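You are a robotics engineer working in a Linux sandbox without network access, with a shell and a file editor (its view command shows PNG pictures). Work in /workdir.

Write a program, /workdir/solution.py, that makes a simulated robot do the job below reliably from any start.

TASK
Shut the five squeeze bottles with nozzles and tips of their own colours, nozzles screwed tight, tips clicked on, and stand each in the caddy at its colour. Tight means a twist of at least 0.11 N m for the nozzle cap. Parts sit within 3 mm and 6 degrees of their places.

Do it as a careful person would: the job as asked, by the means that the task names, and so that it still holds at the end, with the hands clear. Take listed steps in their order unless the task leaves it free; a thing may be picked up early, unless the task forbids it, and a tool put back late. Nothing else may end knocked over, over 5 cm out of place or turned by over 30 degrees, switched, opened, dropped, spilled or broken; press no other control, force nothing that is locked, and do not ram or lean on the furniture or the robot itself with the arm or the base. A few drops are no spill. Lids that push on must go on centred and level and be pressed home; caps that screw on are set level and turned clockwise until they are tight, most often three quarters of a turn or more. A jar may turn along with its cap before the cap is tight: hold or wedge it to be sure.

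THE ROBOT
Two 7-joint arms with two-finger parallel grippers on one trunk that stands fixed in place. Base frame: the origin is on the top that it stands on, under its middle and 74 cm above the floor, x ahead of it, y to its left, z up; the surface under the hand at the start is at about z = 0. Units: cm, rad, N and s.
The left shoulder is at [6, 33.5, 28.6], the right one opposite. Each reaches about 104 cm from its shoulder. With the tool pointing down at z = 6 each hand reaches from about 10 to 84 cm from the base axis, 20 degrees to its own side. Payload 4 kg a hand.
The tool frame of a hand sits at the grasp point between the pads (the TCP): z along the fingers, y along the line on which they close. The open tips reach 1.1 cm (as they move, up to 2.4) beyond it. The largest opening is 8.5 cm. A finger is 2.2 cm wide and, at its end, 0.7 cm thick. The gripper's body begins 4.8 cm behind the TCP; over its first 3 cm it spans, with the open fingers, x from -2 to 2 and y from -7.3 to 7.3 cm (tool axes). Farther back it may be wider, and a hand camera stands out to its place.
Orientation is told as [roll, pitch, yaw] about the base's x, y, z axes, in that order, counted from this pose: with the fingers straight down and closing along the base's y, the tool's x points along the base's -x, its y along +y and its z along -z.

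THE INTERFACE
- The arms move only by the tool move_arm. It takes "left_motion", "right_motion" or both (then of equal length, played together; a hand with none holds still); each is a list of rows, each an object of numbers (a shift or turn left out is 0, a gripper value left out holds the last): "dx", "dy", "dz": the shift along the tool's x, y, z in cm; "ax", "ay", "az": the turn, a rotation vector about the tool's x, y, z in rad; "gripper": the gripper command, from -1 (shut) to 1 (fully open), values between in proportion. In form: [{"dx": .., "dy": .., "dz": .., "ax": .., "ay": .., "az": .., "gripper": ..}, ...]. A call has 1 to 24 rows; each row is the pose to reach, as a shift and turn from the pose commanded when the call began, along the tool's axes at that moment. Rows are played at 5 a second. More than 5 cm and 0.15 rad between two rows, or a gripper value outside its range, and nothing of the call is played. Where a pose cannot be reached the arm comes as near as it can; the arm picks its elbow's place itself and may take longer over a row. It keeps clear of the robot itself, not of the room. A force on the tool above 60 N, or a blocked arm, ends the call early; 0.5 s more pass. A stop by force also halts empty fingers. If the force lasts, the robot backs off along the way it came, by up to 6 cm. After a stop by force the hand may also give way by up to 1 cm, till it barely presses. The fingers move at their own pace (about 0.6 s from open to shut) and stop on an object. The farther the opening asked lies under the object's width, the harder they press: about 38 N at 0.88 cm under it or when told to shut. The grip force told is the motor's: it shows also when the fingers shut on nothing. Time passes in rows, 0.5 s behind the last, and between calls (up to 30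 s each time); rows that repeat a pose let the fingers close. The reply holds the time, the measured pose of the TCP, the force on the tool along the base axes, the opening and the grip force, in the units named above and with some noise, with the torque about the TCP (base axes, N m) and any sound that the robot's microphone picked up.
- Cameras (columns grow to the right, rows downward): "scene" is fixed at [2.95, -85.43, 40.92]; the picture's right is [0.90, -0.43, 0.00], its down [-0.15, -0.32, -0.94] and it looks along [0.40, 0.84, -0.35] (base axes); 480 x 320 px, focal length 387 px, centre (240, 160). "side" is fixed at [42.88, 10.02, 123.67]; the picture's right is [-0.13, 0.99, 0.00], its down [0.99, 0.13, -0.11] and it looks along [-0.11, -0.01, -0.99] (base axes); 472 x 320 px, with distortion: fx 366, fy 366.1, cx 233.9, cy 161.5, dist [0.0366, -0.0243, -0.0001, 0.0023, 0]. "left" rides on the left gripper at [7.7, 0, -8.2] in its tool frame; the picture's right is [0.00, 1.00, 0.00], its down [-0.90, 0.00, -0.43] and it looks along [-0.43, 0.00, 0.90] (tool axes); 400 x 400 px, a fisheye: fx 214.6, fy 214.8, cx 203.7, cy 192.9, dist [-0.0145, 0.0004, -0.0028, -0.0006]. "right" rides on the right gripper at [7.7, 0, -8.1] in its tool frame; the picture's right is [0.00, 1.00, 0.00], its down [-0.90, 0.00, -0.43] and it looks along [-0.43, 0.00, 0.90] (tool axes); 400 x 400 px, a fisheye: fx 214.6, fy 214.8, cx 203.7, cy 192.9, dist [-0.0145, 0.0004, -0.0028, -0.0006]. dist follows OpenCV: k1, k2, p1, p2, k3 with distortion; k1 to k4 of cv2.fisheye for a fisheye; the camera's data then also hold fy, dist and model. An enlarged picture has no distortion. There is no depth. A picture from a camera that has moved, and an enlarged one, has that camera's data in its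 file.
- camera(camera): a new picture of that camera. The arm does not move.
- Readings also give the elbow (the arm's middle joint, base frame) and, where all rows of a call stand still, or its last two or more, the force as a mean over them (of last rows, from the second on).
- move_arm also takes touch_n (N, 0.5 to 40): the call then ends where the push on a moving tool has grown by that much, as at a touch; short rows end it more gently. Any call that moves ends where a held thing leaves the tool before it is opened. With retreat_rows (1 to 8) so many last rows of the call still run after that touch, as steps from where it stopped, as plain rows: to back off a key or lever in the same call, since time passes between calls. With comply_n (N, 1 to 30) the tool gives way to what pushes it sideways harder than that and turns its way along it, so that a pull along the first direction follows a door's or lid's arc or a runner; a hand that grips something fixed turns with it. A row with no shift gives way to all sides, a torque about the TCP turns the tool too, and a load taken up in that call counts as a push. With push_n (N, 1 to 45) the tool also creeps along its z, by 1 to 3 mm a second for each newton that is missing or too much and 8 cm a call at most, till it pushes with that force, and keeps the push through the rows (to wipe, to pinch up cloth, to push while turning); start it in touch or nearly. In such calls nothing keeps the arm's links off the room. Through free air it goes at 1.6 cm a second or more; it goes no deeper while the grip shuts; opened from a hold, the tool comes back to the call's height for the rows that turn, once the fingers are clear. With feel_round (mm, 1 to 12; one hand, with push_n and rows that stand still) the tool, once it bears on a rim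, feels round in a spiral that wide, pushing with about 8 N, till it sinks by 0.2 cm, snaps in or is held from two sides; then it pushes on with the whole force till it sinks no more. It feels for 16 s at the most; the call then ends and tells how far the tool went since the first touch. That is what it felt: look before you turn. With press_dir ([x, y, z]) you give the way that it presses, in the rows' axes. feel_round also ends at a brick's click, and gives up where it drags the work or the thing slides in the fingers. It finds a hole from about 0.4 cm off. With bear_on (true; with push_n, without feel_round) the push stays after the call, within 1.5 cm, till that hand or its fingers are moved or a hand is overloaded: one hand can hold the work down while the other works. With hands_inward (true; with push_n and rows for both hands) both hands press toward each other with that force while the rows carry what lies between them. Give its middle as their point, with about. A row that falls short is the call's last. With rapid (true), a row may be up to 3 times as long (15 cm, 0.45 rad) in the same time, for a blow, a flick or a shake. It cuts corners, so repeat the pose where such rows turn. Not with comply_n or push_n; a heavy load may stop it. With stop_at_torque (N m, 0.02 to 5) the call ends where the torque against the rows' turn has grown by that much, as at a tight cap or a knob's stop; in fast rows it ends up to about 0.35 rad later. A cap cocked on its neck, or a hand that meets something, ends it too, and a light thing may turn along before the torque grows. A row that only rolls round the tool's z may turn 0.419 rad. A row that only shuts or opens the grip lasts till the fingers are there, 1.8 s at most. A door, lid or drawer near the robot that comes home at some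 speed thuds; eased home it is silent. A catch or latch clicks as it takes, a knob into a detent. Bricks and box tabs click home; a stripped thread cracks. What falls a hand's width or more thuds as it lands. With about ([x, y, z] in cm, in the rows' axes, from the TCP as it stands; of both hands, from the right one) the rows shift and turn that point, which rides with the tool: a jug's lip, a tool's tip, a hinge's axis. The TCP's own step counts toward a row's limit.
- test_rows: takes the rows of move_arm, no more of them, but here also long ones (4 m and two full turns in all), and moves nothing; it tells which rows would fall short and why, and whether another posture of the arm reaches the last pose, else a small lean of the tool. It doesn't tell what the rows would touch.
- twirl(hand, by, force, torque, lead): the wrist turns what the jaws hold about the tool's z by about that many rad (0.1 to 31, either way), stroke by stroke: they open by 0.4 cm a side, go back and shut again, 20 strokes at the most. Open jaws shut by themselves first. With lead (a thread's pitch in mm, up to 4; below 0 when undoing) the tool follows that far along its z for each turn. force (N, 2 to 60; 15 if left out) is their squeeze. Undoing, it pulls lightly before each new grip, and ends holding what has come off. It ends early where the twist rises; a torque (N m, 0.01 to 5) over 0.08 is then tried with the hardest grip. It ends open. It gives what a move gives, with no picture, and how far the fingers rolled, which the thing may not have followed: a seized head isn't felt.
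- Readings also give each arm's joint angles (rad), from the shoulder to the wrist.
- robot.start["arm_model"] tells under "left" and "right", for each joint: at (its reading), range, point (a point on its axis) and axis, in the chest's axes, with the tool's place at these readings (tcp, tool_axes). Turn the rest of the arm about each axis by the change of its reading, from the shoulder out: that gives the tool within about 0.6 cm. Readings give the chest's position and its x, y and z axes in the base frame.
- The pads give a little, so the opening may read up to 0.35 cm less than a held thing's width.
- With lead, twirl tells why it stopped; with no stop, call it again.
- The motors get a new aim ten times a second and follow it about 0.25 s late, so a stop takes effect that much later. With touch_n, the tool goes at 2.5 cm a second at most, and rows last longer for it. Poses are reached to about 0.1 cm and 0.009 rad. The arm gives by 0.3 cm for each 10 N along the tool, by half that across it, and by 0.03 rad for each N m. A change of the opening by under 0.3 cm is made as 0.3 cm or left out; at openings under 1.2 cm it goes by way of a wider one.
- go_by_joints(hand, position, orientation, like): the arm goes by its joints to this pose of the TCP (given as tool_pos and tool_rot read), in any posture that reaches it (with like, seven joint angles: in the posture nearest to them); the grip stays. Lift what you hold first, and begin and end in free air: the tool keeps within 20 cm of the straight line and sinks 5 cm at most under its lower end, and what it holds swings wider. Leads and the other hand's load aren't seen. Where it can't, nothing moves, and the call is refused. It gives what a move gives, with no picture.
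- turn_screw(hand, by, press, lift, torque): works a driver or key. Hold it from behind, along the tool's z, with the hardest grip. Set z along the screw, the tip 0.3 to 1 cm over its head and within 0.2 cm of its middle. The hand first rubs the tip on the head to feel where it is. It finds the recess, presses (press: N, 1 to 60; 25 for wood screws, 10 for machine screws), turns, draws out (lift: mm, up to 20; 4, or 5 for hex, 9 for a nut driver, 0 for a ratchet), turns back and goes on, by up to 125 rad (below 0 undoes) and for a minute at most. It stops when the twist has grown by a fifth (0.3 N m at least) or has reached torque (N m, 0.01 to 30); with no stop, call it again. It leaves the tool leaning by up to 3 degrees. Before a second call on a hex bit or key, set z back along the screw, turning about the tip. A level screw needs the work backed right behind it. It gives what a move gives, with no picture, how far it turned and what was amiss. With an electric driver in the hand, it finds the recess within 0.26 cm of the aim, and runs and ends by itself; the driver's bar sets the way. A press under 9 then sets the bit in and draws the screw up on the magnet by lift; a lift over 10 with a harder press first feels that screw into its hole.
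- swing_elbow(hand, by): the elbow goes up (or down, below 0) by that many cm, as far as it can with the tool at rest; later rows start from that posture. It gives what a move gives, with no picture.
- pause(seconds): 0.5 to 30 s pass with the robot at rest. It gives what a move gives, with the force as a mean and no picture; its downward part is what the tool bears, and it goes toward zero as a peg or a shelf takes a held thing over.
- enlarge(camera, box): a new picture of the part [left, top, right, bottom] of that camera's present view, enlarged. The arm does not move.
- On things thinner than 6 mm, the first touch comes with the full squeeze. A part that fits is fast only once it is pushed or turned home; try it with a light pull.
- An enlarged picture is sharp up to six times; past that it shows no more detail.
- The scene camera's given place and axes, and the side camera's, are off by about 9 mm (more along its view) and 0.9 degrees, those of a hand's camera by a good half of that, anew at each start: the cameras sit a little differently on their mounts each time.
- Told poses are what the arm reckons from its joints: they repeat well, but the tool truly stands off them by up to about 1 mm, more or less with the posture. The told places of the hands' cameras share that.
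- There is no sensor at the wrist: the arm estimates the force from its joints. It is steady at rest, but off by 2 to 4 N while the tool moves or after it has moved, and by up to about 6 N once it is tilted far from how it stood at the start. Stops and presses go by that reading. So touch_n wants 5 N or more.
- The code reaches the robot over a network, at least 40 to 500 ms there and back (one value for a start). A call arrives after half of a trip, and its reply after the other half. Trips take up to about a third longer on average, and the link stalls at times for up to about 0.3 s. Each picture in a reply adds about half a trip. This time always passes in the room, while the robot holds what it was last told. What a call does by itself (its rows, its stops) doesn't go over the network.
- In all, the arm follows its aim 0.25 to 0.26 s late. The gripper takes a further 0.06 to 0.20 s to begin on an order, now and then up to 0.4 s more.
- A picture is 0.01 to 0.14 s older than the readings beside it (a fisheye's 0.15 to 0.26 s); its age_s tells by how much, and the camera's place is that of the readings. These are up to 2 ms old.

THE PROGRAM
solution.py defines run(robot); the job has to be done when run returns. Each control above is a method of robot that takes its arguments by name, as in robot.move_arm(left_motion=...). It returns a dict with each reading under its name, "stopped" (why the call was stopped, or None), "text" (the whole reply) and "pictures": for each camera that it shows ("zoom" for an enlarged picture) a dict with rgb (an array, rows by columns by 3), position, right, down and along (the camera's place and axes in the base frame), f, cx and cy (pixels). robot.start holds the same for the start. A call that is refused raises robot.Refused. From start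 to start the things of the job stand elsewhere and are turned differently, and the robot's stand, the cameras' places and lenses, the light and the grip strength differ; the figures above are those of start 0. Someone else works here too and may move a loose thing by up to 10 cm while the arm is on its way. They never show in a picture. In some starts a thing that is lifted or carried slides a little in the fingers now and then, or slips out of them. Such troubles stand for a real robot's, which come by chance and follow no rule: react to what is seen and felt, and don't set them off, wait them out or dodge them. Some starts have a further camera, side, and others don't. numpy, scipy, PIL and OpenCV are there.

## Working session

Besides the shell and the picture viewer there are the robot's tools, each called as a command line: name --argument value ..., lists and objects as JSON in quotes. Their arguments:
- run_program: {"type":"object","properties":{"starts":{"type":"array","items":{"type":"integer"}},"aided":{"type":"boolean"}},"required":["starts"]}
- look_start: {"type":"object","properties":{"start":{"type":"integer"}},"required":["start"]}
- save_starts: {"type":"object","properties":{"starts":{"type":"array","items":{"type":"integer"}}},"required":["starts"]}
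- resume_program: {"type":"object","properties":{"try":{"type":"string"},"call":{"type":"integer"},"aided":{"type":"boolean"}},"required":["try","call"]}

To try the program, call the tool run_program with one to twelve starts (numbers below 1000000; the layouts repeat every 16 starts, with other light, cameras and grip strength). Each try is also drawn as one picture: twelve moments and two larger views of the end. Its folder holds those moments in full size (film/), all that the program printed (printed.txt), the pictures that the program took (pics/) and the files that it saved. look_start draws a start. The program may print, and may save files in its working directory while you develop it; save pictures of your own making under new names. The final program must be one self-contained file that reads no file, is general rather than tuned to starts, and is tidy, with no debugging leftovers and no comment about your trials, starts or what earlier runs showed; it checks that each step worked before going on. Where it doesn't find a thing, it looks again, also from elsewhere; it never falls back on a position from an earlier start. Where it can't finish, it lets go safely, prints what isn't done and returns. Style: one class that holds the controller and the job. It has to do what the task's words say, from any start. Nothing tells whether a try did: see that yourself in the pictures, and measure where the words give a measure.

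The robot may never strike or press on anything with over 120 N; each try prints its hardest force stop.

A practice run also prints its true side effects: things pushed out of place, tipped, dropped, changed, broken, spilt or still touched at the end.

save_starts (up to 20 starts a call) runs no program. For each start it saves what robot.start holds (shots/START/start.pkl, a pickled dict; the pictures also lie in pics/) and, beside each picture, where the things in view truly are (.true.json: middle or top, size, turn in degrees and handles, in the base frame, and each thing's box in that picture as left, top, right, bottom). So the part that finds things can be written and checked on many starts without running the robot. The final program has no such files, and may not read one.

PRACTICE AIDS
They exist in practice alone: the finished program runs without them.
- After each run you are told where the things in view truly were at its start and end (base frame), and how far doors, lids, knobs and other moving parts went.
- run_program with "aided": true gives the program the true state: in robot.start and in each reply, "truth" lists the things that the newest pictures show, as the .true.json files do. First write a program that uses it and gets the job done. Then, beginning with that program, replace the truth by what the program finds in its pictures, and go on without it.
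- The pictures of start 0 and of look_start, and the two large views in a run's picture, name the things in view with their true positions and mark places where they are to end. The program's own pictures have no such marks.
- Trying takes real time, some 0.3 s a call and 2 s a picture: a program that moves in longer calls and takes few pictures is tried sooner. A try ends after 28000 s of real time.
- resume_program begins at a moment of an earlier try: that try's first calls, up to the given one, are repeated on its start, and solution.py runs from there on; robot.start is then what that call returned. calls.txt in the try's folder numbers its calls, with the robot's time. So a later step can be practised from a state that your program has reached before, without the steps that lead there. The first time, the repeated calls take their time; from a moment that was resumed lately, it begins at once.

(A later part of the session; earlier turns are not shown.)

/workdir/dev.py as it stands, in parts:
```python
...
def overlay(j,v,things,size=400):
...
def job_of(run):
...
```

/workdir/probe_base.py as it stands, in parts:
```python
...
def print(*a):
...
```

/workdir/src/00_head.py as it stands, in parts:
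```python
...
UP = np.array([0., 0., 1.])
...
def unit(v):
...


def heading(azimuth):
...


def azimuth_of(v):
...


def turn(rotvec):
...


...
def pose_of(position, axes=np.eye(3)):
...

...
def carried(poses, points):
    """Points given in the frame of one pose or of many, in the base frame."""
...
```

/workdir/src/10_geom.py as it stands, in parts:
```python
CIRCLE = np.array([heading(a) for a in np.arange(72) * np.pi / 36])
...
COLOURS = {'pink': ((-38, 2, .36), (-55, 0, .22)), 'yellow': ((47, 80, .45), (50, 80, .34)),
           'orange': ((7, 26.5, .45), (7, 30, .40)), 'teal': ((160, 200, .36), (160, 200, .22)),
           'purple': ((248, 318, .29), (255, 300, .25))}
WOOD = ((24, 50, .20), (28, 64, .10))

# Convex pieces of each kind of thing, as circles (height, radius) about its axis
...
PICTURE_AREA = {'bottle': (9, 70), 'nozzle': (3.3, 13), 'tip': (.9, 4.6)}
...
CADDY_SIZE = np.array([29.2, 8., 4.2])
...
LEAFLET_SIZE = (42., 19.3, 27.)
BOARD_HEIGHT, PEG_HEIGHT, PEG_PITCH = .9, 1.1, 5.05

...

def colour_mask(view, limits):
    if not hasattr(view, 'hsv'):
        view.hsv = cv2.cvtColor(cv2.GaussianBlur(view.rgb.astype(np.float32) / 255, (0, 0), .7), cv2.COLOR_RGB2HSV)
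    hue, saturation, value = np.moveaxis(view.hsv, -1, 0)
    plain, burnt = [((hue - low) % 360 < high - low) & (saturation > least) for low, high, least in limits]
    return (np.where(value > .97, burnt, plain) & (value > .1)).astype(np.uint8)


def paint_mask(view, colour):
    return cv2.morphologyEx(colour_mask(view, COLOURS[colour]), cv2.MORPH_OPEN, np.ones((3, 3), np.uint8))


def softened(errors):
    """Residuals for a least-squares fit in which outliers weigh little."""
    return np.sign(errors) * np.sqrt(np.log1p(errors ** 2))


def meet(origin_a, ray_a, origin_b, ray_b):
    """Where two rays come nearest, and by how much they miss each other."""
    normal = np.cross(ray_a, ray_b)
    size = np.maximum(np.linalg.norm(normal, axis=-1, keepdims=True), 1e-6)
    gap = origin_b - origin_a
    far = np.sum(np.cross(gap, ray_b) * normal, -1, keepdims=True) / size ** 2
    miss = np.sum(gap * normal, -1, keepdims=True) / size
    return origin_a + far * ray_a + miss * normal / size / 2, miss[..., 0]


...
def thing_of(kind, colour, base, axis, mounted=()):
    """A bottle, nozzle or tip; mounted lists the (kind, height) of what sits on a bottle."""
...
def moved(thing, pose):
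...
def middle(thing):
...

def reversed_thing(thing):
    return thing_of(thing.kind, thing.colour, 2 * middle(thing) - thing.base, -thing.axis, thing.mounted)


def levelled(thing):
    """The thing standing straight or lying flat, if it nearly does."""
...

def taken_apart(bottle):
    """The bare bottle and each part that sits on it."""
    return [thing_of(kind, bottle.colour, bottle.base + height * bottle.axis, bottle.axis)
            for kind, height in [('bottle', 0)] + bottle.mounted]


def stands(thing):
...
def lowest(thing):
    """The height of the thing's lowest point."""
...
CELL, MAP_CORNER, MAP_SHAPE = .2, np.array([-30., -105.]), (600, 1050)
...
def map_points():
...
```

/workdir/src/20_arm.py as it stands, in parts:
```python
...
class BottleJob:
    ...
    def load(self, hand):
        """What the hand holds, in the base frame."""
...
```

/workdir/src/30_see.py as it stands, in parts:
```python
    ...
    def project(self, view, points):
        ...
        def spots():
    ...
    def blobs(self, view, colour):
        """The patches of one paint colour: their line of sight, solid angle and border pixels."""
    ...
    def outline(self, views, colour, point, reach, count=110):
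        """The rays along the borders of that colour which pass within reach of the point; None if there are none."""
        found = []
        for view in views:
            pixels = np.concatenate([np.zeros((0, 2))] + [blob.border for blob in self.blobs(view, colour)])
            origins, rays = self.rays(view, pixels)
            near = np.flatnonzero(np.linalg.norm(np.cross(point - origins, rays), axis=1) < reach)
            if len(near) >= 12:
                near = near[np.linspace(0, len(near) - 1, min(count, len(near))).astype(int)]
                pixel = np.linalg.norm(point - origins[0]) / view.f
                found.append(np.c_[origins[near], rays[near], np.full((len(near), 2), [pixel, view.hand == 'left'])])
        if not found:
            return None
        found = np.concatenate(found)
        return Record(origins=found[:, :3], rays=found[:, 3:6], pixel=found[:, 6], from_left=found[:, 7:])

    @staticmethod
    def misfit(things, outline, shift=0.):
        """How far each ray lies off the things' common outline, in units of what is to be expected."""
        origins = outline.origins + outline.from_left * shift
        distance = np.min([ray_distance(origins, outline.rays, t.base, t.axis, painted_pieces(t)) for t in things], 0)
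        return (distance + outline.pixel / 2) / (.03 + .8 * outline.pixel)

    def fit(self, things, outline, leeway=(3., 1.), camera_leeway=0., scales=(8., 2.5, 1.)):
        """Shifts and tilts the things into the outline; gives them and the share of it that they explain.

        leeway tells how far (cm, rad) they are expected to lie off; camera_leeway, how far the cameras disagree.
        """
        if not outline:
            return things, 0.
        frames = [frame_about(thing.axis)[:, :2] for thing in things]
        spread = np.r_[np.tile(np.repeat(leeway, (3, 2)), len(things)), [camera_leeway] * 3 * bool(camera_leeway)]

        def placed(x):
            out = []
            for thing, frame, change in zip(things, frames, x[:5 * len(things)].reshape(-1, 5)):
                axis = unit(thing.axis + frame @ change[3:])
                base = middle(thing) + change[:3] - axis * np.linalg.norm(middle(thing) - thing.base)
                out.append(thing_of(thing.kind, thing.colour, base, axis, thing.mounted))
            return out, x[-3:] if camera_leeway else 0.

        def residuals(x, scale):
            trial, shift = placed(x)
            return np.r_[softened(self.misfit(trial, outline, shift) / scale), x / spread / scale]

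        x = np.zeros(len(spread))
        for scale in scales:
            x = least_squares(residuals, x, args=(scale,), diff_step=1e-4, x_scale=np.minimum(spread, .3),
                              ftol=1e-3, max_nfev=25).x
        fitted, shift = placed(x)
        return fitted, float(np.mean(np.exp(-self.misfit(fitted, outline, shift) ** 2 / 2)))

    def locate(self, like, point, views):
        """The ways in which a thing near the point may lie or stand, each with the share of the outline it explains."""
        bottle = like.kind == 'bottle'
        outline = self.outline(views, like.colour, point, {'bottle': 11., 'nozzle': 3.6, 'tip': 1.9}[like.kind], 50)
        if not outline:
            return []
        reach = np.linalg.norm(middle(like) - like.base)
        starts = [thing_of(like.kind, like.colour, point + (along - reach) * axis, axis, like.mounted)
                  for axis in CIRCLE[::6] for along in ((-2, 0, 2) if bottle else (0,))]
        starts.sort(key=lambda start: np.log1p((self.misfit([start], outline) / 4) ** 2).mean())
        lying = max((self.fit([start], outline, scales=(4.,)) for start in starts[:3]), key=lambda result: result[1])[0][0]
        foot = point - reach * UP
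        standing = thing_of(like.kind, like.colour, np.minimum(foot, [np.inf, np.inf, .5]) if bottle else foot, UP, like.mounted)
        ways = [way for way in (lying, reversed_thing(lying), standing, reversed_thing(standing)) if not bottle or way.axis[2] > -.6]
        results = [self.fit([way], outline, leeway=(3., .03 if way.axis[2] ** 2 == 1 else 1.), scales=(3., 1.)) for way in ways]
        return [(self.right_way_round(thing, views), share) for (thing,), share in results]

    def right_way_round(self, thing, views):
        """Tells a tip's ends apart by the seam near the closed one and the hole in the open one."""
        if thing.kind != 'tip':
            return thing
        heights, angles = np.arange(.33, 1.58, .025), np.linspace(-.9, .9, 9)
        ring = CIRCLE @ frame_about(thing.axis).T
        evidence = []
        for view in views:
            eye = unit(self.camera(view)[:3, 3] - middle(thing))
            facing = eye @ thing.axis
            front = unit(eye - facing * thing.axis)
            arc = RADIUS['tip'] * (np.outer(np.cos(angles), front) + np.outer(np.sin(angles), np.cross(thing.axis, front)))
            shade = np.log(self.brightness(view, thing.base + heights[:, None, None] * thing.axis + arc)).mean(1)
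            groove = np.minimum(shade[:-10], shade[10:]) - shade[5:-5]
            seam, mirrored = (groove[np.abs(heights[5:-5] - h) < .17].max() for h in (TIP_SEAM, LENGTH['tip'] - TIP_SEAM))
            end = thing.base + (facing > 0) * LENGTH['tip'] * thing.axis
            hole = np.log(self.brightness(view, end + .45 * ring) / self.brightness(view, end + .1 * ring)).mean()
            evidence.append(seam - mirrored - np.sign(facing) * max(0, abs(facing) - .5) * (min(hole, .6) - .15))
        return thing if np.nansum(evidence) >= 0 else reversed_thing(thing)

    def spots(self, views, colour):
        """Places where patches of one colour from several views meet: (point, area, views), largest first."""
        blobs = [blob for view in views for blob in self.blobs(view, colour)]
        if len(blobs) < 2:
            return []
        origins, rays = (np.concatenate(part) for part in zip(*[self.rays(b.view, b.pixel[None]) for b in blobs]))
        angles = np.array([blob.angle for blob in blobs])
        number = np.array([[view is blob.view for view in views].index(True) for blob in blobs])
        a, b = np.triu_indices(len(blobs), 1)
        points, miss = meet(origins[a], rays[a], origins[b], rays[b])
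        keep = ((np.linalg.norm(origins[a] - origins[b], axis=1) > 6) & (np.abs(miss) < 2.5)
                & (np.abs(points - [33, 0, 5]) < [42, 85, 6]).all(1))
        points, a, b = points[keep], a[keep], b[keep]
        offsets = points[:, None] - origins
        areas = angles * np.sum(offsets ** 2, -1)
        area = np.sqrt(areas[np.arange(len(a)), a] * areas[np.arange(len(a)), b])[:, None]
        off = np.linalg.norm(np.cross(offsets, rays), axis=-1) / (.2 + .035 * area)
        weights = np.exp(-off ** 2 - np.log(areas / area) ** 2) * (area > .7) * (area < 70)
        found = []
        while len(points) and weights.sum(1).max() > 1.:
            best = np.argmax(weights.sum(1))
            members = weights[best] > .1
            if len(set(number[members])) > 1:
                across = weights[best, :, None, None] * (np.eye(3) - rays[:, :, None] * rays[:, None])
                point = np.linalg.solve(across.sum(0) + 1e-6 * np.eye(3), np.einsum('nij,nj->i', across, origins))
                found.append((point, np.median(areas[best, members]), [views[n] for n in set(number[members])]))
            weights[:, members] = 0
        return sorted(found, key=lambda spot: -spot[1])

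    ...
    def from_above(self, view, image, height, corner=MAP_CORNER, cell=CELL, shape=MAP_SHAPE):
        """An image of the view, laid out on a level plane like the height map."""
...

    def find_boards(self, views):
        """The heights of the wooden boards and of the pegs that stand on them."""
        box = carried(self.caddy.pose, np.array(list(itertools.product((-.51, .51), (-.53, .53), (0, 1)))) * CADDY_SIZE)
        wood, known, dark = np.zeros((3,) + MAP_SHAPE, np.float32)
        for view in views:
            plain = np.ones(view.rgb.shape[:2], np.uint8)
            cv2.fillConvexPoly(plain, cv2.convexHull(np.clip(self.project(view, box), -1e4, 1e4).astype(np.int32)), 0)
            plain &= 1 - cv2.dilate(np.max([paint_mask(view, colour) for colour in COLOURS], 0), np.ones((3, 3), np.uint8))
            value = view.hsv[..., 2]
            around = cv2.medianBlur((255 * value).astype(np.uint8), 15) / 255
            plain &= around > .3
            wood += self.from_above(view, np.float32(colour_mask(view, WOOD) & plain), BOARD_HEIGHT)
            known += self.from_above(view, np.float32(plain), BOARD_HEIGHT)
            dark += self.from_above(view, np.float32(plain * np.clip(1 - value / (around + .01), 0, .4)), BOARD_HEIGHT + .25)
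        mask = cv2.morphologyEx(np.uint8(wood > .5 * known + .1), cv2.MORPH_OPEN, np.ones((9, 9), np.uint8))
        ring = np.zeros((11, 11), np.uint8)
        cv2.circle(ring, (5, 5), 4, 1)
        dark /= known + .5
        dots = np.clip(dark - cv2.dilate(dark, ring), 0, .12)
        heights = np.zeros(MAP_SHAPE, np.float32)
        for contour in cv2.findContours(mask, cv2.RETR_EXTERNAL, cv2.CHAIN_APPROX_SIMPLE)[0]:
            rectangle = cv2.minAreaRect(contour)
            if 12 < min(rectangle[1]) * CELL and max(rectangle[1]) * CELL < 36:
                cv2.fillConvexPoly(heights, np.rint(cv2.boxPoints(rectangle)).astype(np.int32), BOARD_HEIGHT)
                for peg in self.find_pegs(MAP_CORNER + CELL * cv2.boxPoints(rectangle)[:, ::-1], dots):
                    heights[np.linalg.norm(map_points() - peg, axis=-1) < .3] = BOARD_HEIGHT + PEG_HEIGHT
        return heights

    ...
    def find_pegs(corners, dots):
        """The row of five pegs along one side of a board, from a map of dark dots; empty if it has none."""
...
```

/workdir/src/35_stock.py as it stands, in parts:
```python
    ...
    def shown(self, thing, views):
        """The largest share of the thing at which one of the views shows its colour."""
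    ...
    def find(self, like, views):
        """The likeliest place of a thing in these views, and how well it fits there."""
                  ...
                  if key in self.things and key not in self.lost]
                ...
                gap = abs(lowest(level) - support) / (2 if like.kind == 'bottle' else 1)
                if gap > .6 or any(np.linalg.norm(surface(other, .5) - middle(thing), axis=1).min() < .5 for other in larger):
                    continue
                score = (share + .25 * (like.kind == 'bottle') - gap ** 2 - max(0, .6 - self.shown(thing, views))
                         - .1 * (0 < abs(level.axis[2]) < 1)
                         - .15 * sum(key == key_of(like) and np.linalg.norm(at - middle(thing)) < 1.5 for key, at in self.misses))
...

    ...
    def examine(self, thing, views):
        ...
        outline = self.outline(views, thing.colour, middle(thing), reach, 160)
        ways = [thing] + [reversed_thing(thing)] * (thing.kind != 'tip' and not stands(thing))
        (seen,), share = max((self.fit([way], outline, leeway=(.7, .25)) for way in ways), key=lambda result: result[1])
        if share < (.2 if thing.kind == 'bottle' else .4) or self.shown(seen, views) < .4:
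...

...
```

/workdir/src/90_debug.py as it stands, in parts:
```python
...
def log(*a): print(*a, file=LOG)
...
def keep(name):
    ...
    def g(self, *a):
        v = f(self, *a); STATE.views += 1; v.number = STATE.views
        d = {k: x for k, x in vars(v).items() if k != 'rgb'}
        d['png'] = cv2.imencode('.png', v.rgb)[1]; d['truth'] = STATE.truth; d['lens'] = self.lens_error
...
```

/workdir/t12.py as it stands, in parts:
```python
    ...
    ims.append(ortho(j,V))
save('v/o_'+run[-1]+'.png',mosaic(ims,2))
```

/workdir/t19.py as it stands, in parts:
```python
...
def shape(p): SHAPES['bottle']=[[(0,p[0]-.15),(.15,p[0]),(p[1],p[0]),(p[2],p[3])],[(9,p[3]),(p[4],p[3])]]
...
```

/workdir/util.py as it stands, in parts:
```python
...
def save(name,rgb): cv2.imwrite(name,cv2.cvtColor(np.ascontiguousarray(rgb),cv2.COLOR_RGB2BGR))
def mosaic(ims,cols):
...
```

View /workdir/v/a.png

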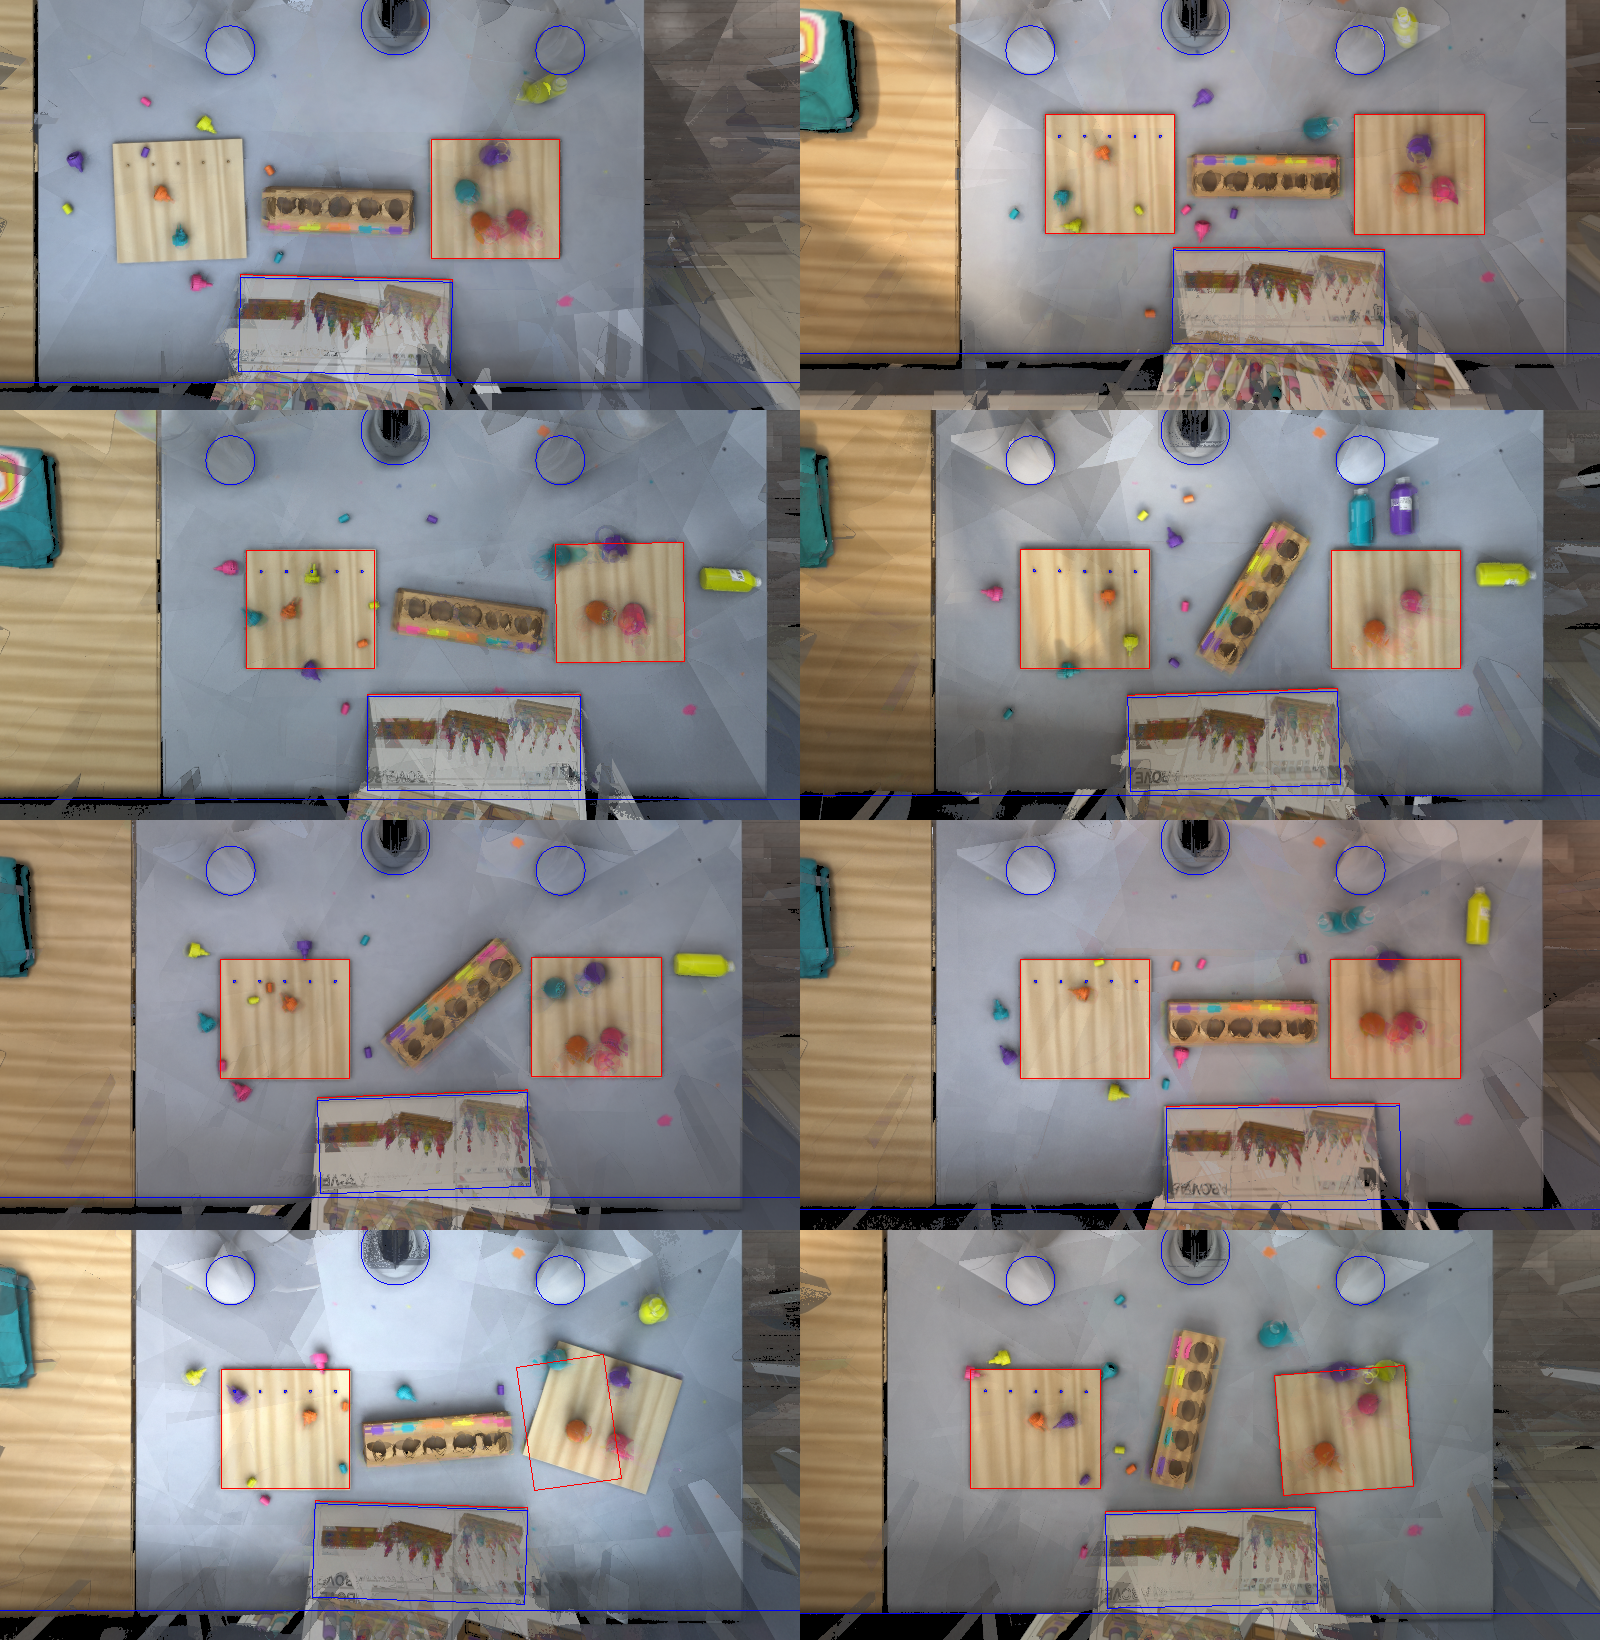

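```bash
cd /workdir && python - <<'E'
p='src/10_geom.py'; s=open(p).read()
s=s.replace("WOOD = ((24, 50, .20), (28, 64, .10))\n","")
s=s.replace("BOARD_HEIGHT, PEG_HEIGHT, PEG_PITCH = .9, 1.1, 5.05","BOARD_SIZE = np.array([24., 26.])\nBOARD_HEIGHT, PEG_HEIGHT, PEG_PITCH = .9, 1.1, 5.05")
a=s.index('def colour_mask'); b=s.index('def softened')
s=s[:a]+'''def paint_mask(view, colour):
    masks = vars(view).setdefault('masks', {})
    if not masks:
        smooth = cv2.GaussianBlur(view.rgb.astype(np.float32) / 255, (0, 0), .7)
        hue, saturation, value = cv2.split(cv2.cvtColor(smooth, cv2.COLOR_RGB2HSV))
        for name, limits in COLOURS.items():
            plain, burnt = [((hue - low) % 360 < high - low) & (saturation > least) for low, high, least in limits]
            masks[name] = cv2.morphologyEx(np.uint8(np.where(value > .97, burnt, plain) & (value > .1)),
                                           cv2.MORPH_OPEN, np.ones((3, 3), np.uint8))
    return masks[colour]


'''+s[b:]
open(p,'w').write(s)

p='src/30_see.py'; s=open(p).read()
a=s.index("    def find_boards("); b=s.index("    @staticmethod\n    def find_pegs")
s=s[:a]+'''    def table_maps(self, views):
        """Maps of the table top, without the caddy and the paint: how warm its colour is, and dark dots on it."""
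        box = carried(self.caddy.pose, np.array(list(itertools.product((-.51, .51), (-.53, .53), (0, 1)))) * CADDY_SIZE)
        slopes, dark, known = np.zeros((2,) + MAP_SHAPE, np.float32), 0, .5
        for view in views:
            plain = np.ones(view.rgb.shape[:2], np.uint8)
            cv2.fillConvexPoly(plain, cv2.convexHull(np.clip(self.project(view, box), -1e4, 1e4).astype(np.int32)), 0)
            plain &= 1 - cv2.dilate(np.max([paint_mask(view, colour) for colour in COLOURS], 0), np.ones((3, 3), np.uint8))
            red, _, blue = cv2.split(cv2.GaussianBlur(view.rgb, (0, 0), .7) + np.float32(8))
            around = cv2.medianBlur(np.uint8(red - 8), 15) + np.float32(8)
            plain = self.from_above(view, np.float32(plain & (around > 70)), BOARD_HEIGHT) > .99
            warmth = cv2.GaussianBlur(self.from_above(view, np.log(red / blue), BOARD_HEIGHT), (0, 0), 1)
            slopes += np.gradient(warmth) * cv2.erode(np.uint8(plain), np.ones((5, 5), np.uint8))
            dark += plain * self.from_above(view, np.clip(1 - red / around, 0, .4), BOARD_HEIGHT + .25)
            known += plain
        ring = cv2.circle(np.zeros((11, 11), np.uint8), (5, 5), 4, 1)
        dark = np.float32(dark / known)
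        return slopes / known, np.clip(dark - cv2.dilate(dark, ring), 0, .12)

    def find_boards(self, views):
        """The heights of the two wooden boards and of the pegs that stand on them."""
        slopes, dots = self.table_maps(views)
        slopes = [cv2.pyrDown(np.float32(s)) for s in slopes / np.maximum(np.hypot(*slopes), .05)]
        offsets = 2 * CELL * (np.stack(np.indices((95, 95)), -1) - 47)
        angles = np.arange(120) * np.pi / 120
        scores = []
        for angle in angles:
            board = np.clip(.5 + (BOARD_SIZE / 2 - np.abs(offsets @ turn(angle * UP)[:2, :2])).min(-1) / (2 * CELL), 0, 1)
            scores.append(sum(cv2.filter2D(slope, -1, edge) for slope, edge in zip(slopes, np.gradient(board))))
        scores, heights = np.array(scores) * CELL / BOARD_SIZE.sum(), np.zeros(MAP_SHAPE, np.float32)
        for _ in range(2):
            k, *index = np.unravel_index(np.argmax(scores), scores.shape)
            if scores.max() < .2:
                break
            centre, axes = MAP_CORNER + 2 * CELL * np.array(index), turn(angles[k] * UP)[:2, :2]
            heights[(np.abs((map_points() - centre) @ axes) < BOARD_SIZE / 2).all(-1)] = BOARD_HEIGHT
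            for peg in self.find_pegs(centre + ([(1, 1), (1, -1), (-1, -1), (-1, 1)] * BOARD_SIZE / 2) @ axes.T, dots):
                heights[np.linalg.norm(map_points() - peg, axis=-1) < .3] = BOARD_HEIGHT + PEG_HEIGHT
            scores[:, np.linalg.norm(map_points()[::2, ::2] - centre, axis=-1) < BOARD_SIZE.max() + 2] = 0
        return heights

'''+s[b:]
# swell
s=s.replace("def misfit(things, outline, shift=0.):","def misfit(things, outline, swell=0., shift=0.):").replace("(distance + outline.pixel / 2)","(distance + outline.pixel * (.5 - swell))")
s=s.replace("""        spread = np.r_[np.tile(np.repeat(leeway, (3, 2)), len(things)), [camera_leeway] * 3 * bool(camera_leeway)]""","""        spread = np.r_[np.tile(np.repeat(leeway, (3, 2)), len(things)), [camera_leeway] * 3 * bool(camera_leeway), .5]""")
s=s.replace("return out, x[-3:] if camera_leeway else 0.","return out, (x[-1], x[-4:-1] if camera_leeway else 0.)")
s=s.replace("trial, shift = placed(x)","trial, flaws = placed(x)").replace("self.misfit(trial, outline, shift)","self.misfit(trial, outline, *flaws)")
s=s.replace("fitted, shift = placed(x)","fitted, flaws = placed(x)").replace("self.misfit(fitted, outline, shift)","self.misfit(fitted, outline, *flaws)")
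s=s.replace('''how far the cameras disagree.
''','''how far the cameras disagree.
        Blur swells or shrinks an outline by a pixel or so, which is fitted too.
''')
s=s.replace("lying = max((self.fit([start], outline, scales=(4.,)) for start in starts[:3]), key=lambda result: result[1])[0][0]","""rough = [self.fit([start], outline, scales=(8., 3.)) for start in starts[:6 if bottle else 2]]
        lying = max(rough, key=lambda result: result[1])[0][0]""")
s=s.replace("""            pixels = np.concatenate([np.zeros((0, 2))] + [blob.border for blob in self.blobs(view, colour)])
            origins, rays = self.rays(view, pixels)
            near = np.flatnonzero(np.linalg.norm(np.cross(point - origins, rays), axis=1) < reach)
""","""            blobs = [blob for blob in self.blobs(view, colour) if passing(point, *self.rays(view, blob.pixel[None])) < .7 * reach]
            origins, rays = self.rays(view, np.concatenate([np.zeros((0, 2))] + [blob.border for blob in blobs]))
            near = np.flatnonzero(passing(point, origins, rays) < reach)
""") if False else s
open(p,'w').write(s)
p='src/35_stock.py'; s=open(p).read()
s=s.replace("if gap > .6 or any","if gap > .9 or any").replace("- gap ** 2 -","- .5 * gap ** 2 -")
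open(p,'w').write(s)
p='src/90_debug.py'; s=open(p).read()
s=s.replace("if k != 'rgb'}","if k not in ('rgb', 'masks')}")
open(p,'w').write(s)
E
sed -i "s#save('v/o_'+run\[-1\]+'.png',mosaic(ims,2))#save('v/o_'+run.split('start')[1]+'.png',mosaic(ims,2))#" t12.py
export OMP_NUM_THREADS=1 OPENBLAS_NUM_THREADS=1;time (python t12.py runs/017_start{1,4,5,7} > o1 & python t12.py runs/018_start{8,9,14,15} > o2; wait); cat o1 o2;  python - <<'E'
import cv2,numpy as np
a=cv2.imread('/workdir/v/o_7.png'); b=cv2.imread('/workdir/v/o_15.png'); cv2.imwrite('/workdir/v/a.png',np.r_[a,b])
E
```

```text
017_start1  [-0.06  0.05]  0.4  [-2, -1, 0, 1, 2]
017_start4  [0.11 0.18]  -0.3  [-2, -1, 0, 1, 2]  ('bottle', 'pink') [39.6  35.33  6.4 ] err [0.3  0.03 0.  ] tilt 0/0  LOST ('bottle', 'teal')
017_start5  [-0.12 -0.22]  0.3  [-2, -1, 0, 1, 2]
017_start7  [ 0.21 -0.  ]  -0.1  [-2, -1, 0, 1, 2]
018_start8  [ 0.13 -0.01]  -0.5  [-2, -1, 0, 1, 2]  ('nozzle', 'purple') [ 27.79 -64.02   2.  ] err [-0.91 -0.62  0.9 ] tilt 0/116
018_start9  [-0.2  -0.19]  -0.1  [-2, -1, 0, 1, 2]  LOST ('bottle', 'yellow')  ('bottle', 'teal') [21.51 23.87  5.5 ] err [ 0.01 -0.33  0.  ] tilt 0/0  ('bottle', 'purple') [24.85 44.59  6.4 ] err [ 0.05 -0.41  0.  ] tilt 0/0  ('tip', 'orange') [58.81 -9.05  0.65] err [21.01  2.25 -0.95] tilt 90/90
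018_start14  [-0.08 -0.07]  -0.7  [-2, -1, 0, 1, 2]  ('bottle', 'purple') [25.26 44.61  6.4 ] err [ 0.26 -0.19  0.  ] tilt 0/0
018_start15  [-0.04 -0.24]  -0.2  [-2, -1, 0, 1, 2]
real	1m15.805s
user	2m21.521s
sys	0m4.974s
```

View /workdir/v/a.png

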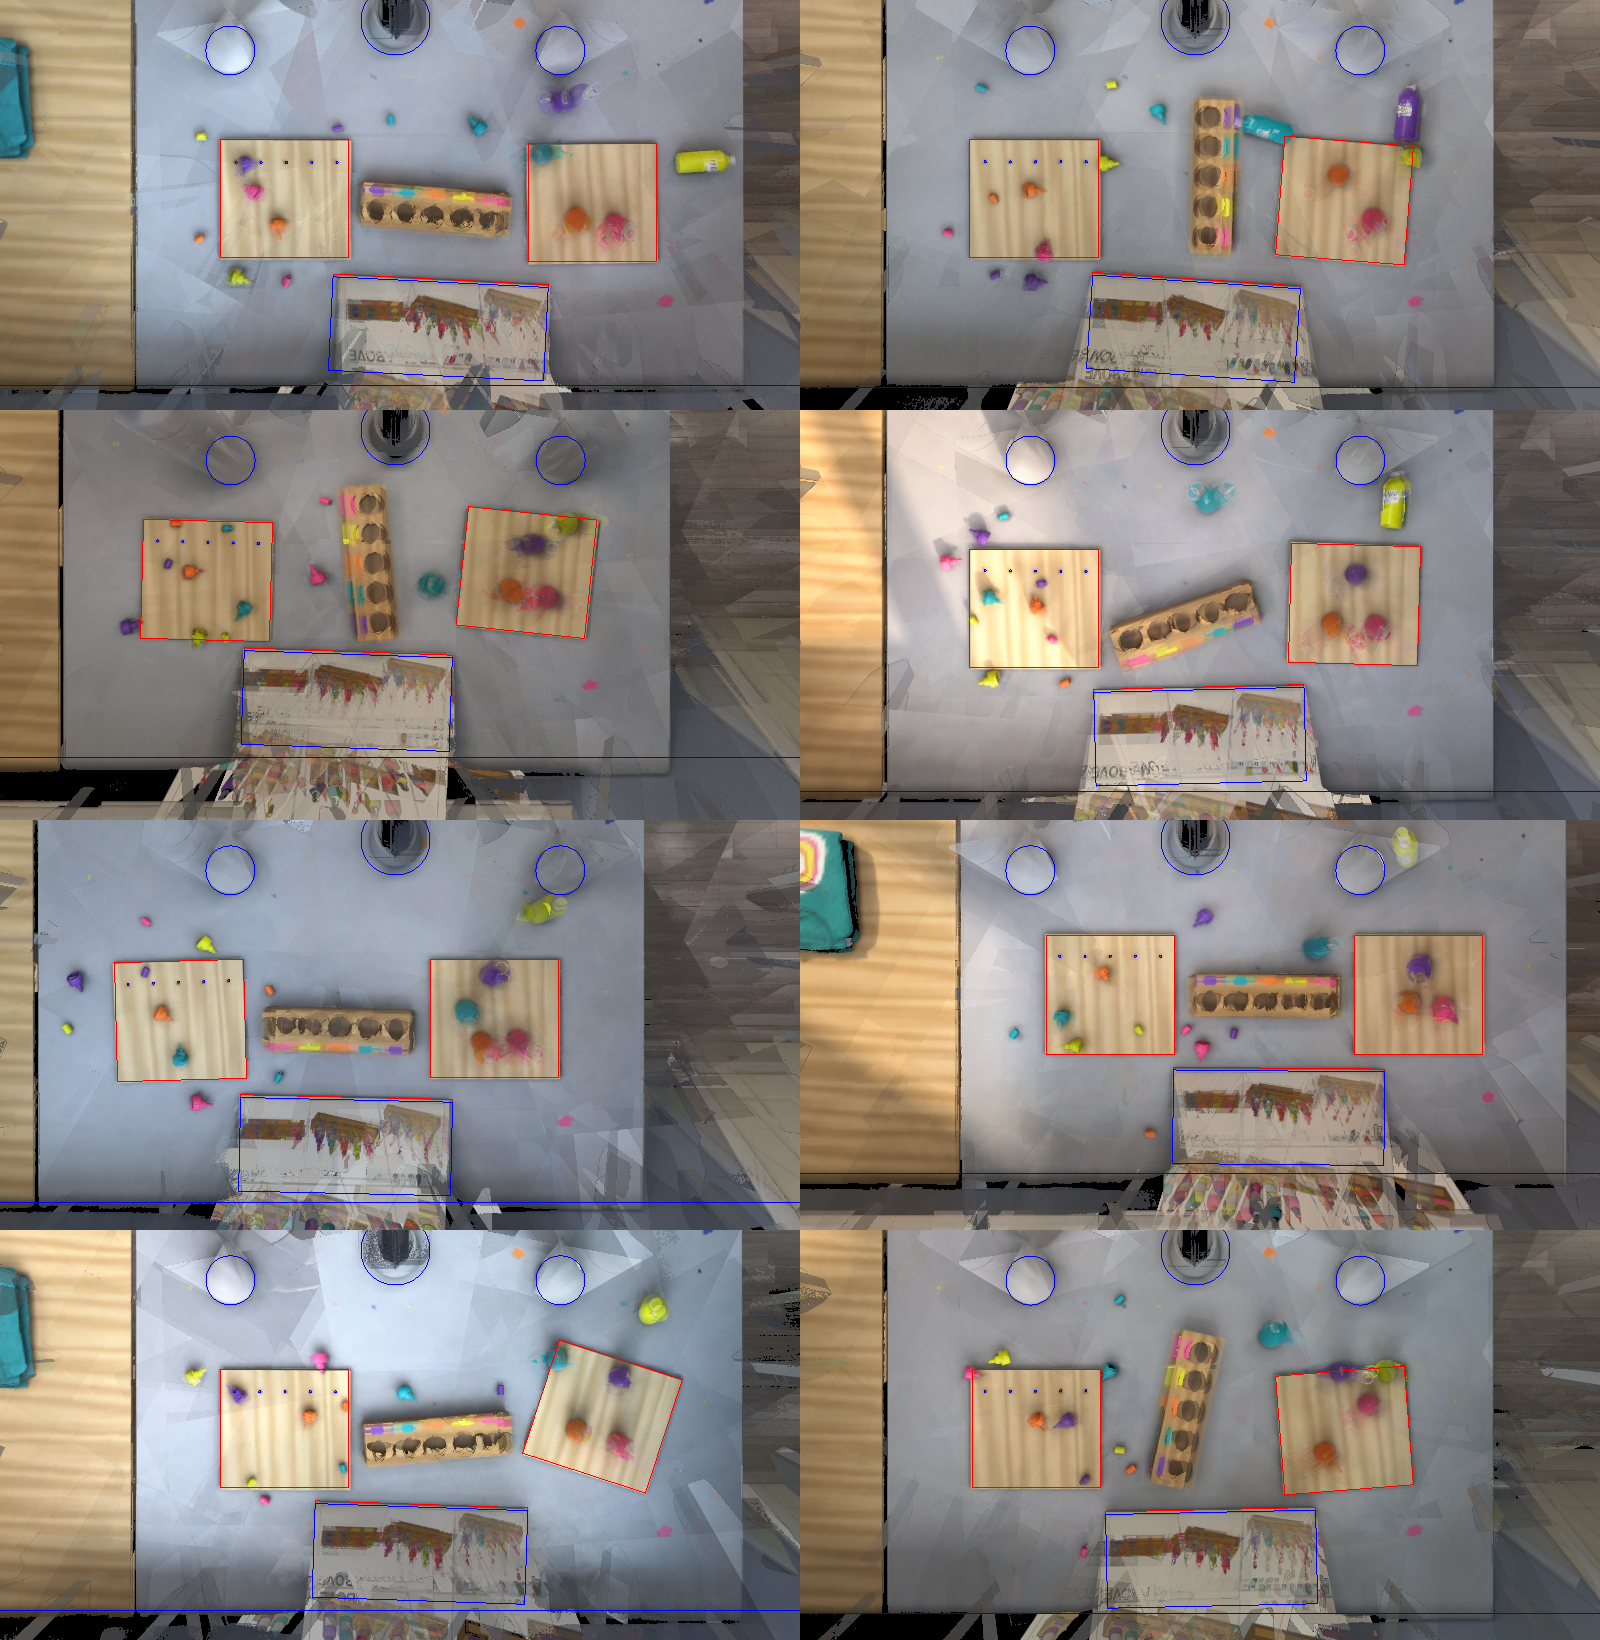

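```bash
cd /workdir && export OMP_NUM_THREADS=1 OPENBLAS_NUM_THREADS=1; cat > t20.py <<'E'
from dev import *
ims=[]
for run,key,c in (('017_start4',('bottle','teal'),(21.6,14,3.5)),('018_start9',('bottle','yellow'),(3.3,42.5,5.5)),('018_start8',('nozzle','purple'),(28.7,-63.4,1.1))):
    j=job_of(run); V=[view(run,n) for n in range(1,15)]; j.lens_error=pickle.load(open(f'runs/{run}/cal.pkl','rb'))[0]
    like=thing_of(*key,[0,0,0],UP); low,high=PICTURE_AREA[like.kind]; c=np.array(c); R=[]
    for point,area,seen in j.spots(V,like.colour):
        if np.linalg.norm(point-c)<8:
            print(key,point,round(area,1),len(seen))
            if low<area<high:
              for t,sh in j.locate(like,point,V):
                l=levelled(t); print('     ',t.base,t.axis,round(sh,2),'low',round(lowest(l),2),round(j.shown(t,V),2)); R.append((sh,t))
    t=max(R,key=lambda r:r[0])[1] if R else thing_of(*key,c-5.5*UP,UP); n=0
    for v in V:
        p=j.project(v,c[None])[0]
        if (p>-20).all() and (p<860).all() and n<5:
            im=np.pad(overlay(j,v,[t],1680),((200,200),(200,200),(0,0))); x,y=(2*p+40).astype(int); ims.append(im[y:y+320,x:x+320]); n+=1
    ims+=[np.zeros((320,320,3),'u1')]*(5-n)
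save('v/a.png',mosaic(ims,5))
E
python t20.py
```

```text
('bottle', 'teal') [21.63 14.11  3.33] 27.6 4
      [25.53  7.09  3.98] [-0.44  0.88  0.18] 0.14 low 1.99 0.62
      [21.3  14.49  5.94] [ 0.49 -0.84 -0.22] 0.15 low 2.12 0.58
      [22.18 11.01 -0.97] [-0.02  0.16  0.99] 0.09 low -1.02 0.57
('nozzle', 'purple') [ 27.85 -63.75   1.29] 7.8 3
      [ 27.05 -64.59   0.47] [0.81 0.54 0.23] 0.73 low -0.88 0.9
      [ 28.26 -63.8    0.85] [-0.39 -0.55 -0.74] 0.44 low -2.23 0.86
      [ 27.86 -64.22  -0.41] [-0.01  0.03  1.  ] 0.45 low -0.41 0.91
      [ 27.85 -64.2    1.15] [ 0.01 -0.01 -1.  ] 0.46 low -2.85 0.91
```

View /workdir/v/a.png

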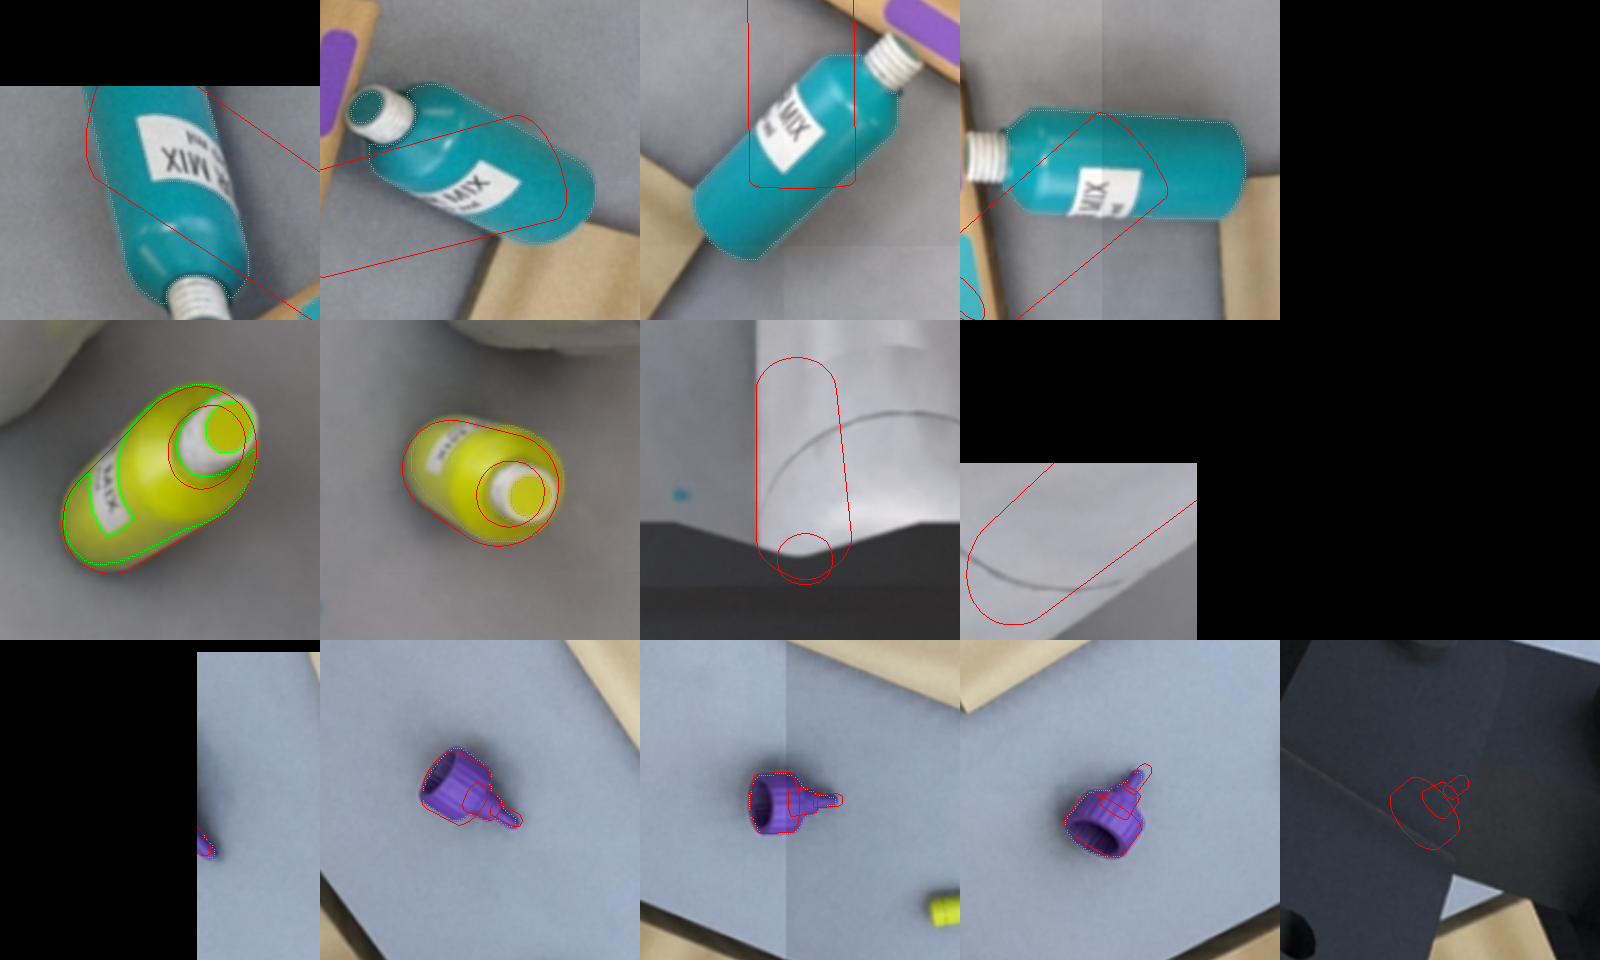

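```bash
cd /workdir && export OMP_NUM_THREADS=1 OPENBLAS_NUM_THREADS=1; python - <<'E'
p='src/10_geom.py'; s=open(p).read()
s=s.replace('def meet(','''def passing(point, origins, rays):
    """How near the rays pass the point."""
    return np.linalg.norm(np.cross(point - origins, rays), axis=-1)


def meet(''')
a=s.index('def reversed_thing'); b=s.index('def taken_apart')
s=s[:a]+'''def pointed(thing, axis):
    """The thing turned about its middle."""
    return thing_of(thing.kind, thing.colour, middle(thing) - axis * np.linalg.norm(middle(thing) - thing.base), axis, thing.mounted)


def levelled(thing):
    """The thing standing straight or lying flat, if it nearly does."""
    if abs(thing.axis[2]) > .97:
        return pointed(thing, UP * np.sign(thing.axis[2]))
    if abs(thing.axis[2]) < {'bottle': .1, 'nozzle': .15, 'tip': .3}[thing.kind]:
        return pointed(thing, heading(azimuth_of(thing.axis)))
    return thing


def look_alikes(thing):
    """The ways of lying that are easily taken for each other: end for end, or a nozzle tipped onto its spout."""
    if stands(thing) or thing.kind == 'tip':
        return [thing]
    flat = heading(azimuth_of(thing.axis))
    if thing.kind == 'nozzle':
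        return [pointed(thing, axis) for axis in (flat, unit(flat - .49 * UP), -flat)]
    return [thing, pointed(thing, -thing.axis)]


'''+s[b:]
open(p,'w').write(s)
p='src/30_see.py'; s=open(p).read()
s=s.replace("""            pixels = np.concatenate([np.zeros((0, 2))] + [blob.border for blob in self.blobs(view, colour)])
            origins, rays = self.rays(view, pixels)
            near = np.flatnonzero(np.linalg.norm(np.cross(point - origins, rays), axis=1) < reach)
""","""            blobs = [blob for blob in self.blobs(view, colour) if passing(point, *self.rays(view, blob.pixel[None])) < .6 * reach]
            origins, rays = self.rays(view, np.concatenate([np.zeros((0, 2))] + [blob.border for blob in blobs]))
            near = np.flatnonzero(passing(point, origins, rays) < reach)
""")
a=s.index("        reach = np.linalg.norm(middle(like) - like.base)\n        starts"); b=s.index("        return [(self.right_way_round(thing, views), share)")
s=s[:a]+'''        here = moved(like, pose_of(point - middle(like)))
        starts = [moved(pointed(here, axis), pose_of(along * axis)) for axis in CIRCLE[::6] for along in (-1.5, 0, 1.5)[1 - bottle:2 + bottle]]
        starts.sort(key=lambda start: np.log1p((self.misfit([start], outline) / 4) ** 2).mean())
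        rough = [self.fit([start], outline, leeway=(1., .3), scales=(8., 3.)) for start in starts[:4 if bottle else 2]]
        ways = look_alikes(max(rough, key=lambda result: result[1])[0][0]) + [pointed(here, UP)] + [pointed(here, -UP)] * (not bottle)
        if bottle:
            ways[-1].base[2] = min(ways[-1].base[2], BOARD_HEIGHT)
        results = [self.fit([way], outline, leeway=(2., .03 if stands(way) else .15), scales=(3., 1.)) for way in ways]
'''+s[b:]
s=s.replace("else reversed_thing(thing)","else pointed(thing, -thing.axis)")
s=s.replace("off = np.linalg.norm(np.cross(offsets, rays), axis=-1) / (.2 + .035 * area)","off = passing(points[:, None], origins, rays) / (.2 + .035 * area)")
s=s.replace("""        offsets = points[:, None] - origins
        areas = angles * np.sum(offsets ** 2, -1)""","""        areas = angles * np.sum((points[:, None] - origins) ** 2, -1)""")
s=s.replace("(np.abs(points - [33, 0, 5]) < [42, 85, 6])","(np.abs(points - [33, 0, 6]) < [42, 85, 7])")
open(p,'w').write(s)
p='src/35_stock.py'; s=open(p).read()
s=s.replace("""        ways = [thing] + [reversed_thing(thing)] * (thing.kind != 'tip' and not stands(thing))
        (seen,), share = max((self.fit([way], outline, leeway=(.7, .25)) for way in ways), key=lambda result: result[1])""","""        (seen,), share = max((self.fit([way], outline, leeway=(.7, .2)) for way in look_alikes(thing)), key=lambda result: result[1])""")
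s=s.replace("- .1 * (0 < abs(level.axis[2]) < 1)","- .1 * (0 < level.axis[2] < 1)")
open(p,'w').write(s)
E
grep -n reversed_thing src/*; python t20.py
```

```text
('bottle', 'teal') [21.63 14.11  3.33] 27.6 4
      [22.79 18.17  1.79] [-0.22 -0.92  0.31] 0.54 low -0.12 0.71
      [20.87 10.05  4.88] [ 0.22  0.91 -0.35] 0.46 low 0.09 0.8
      [20.79 15.75 -4.54] [0.22 0.13 0.97] 0.27 low -5.03 0.83
('nozzle', 'purple') [ 27.85 -63.75   1.29] 7.8 3
      [ 26.88 -63.98   1.82] [ 0.87  0.24 -0.44] 0.9 low -0.11 0.92
      [ 26.9  -63.97   1.84] [ 0.86  0.22 -0.46] 0.91 low -0.17 0.9
      [ 28.79 -64.18   1.43] [-0.94  0.27 -0.18] 0.49 low -0.22 0.83
      [ 27.63 -63.87   0.48] [0.02 0.02 1.  ] 0.56 low 0.48 0.85
      [ 27.67 -63.86   2.01] [-0.01 -0.01 -1.  ] 0.56 low -1.99 0.87
```

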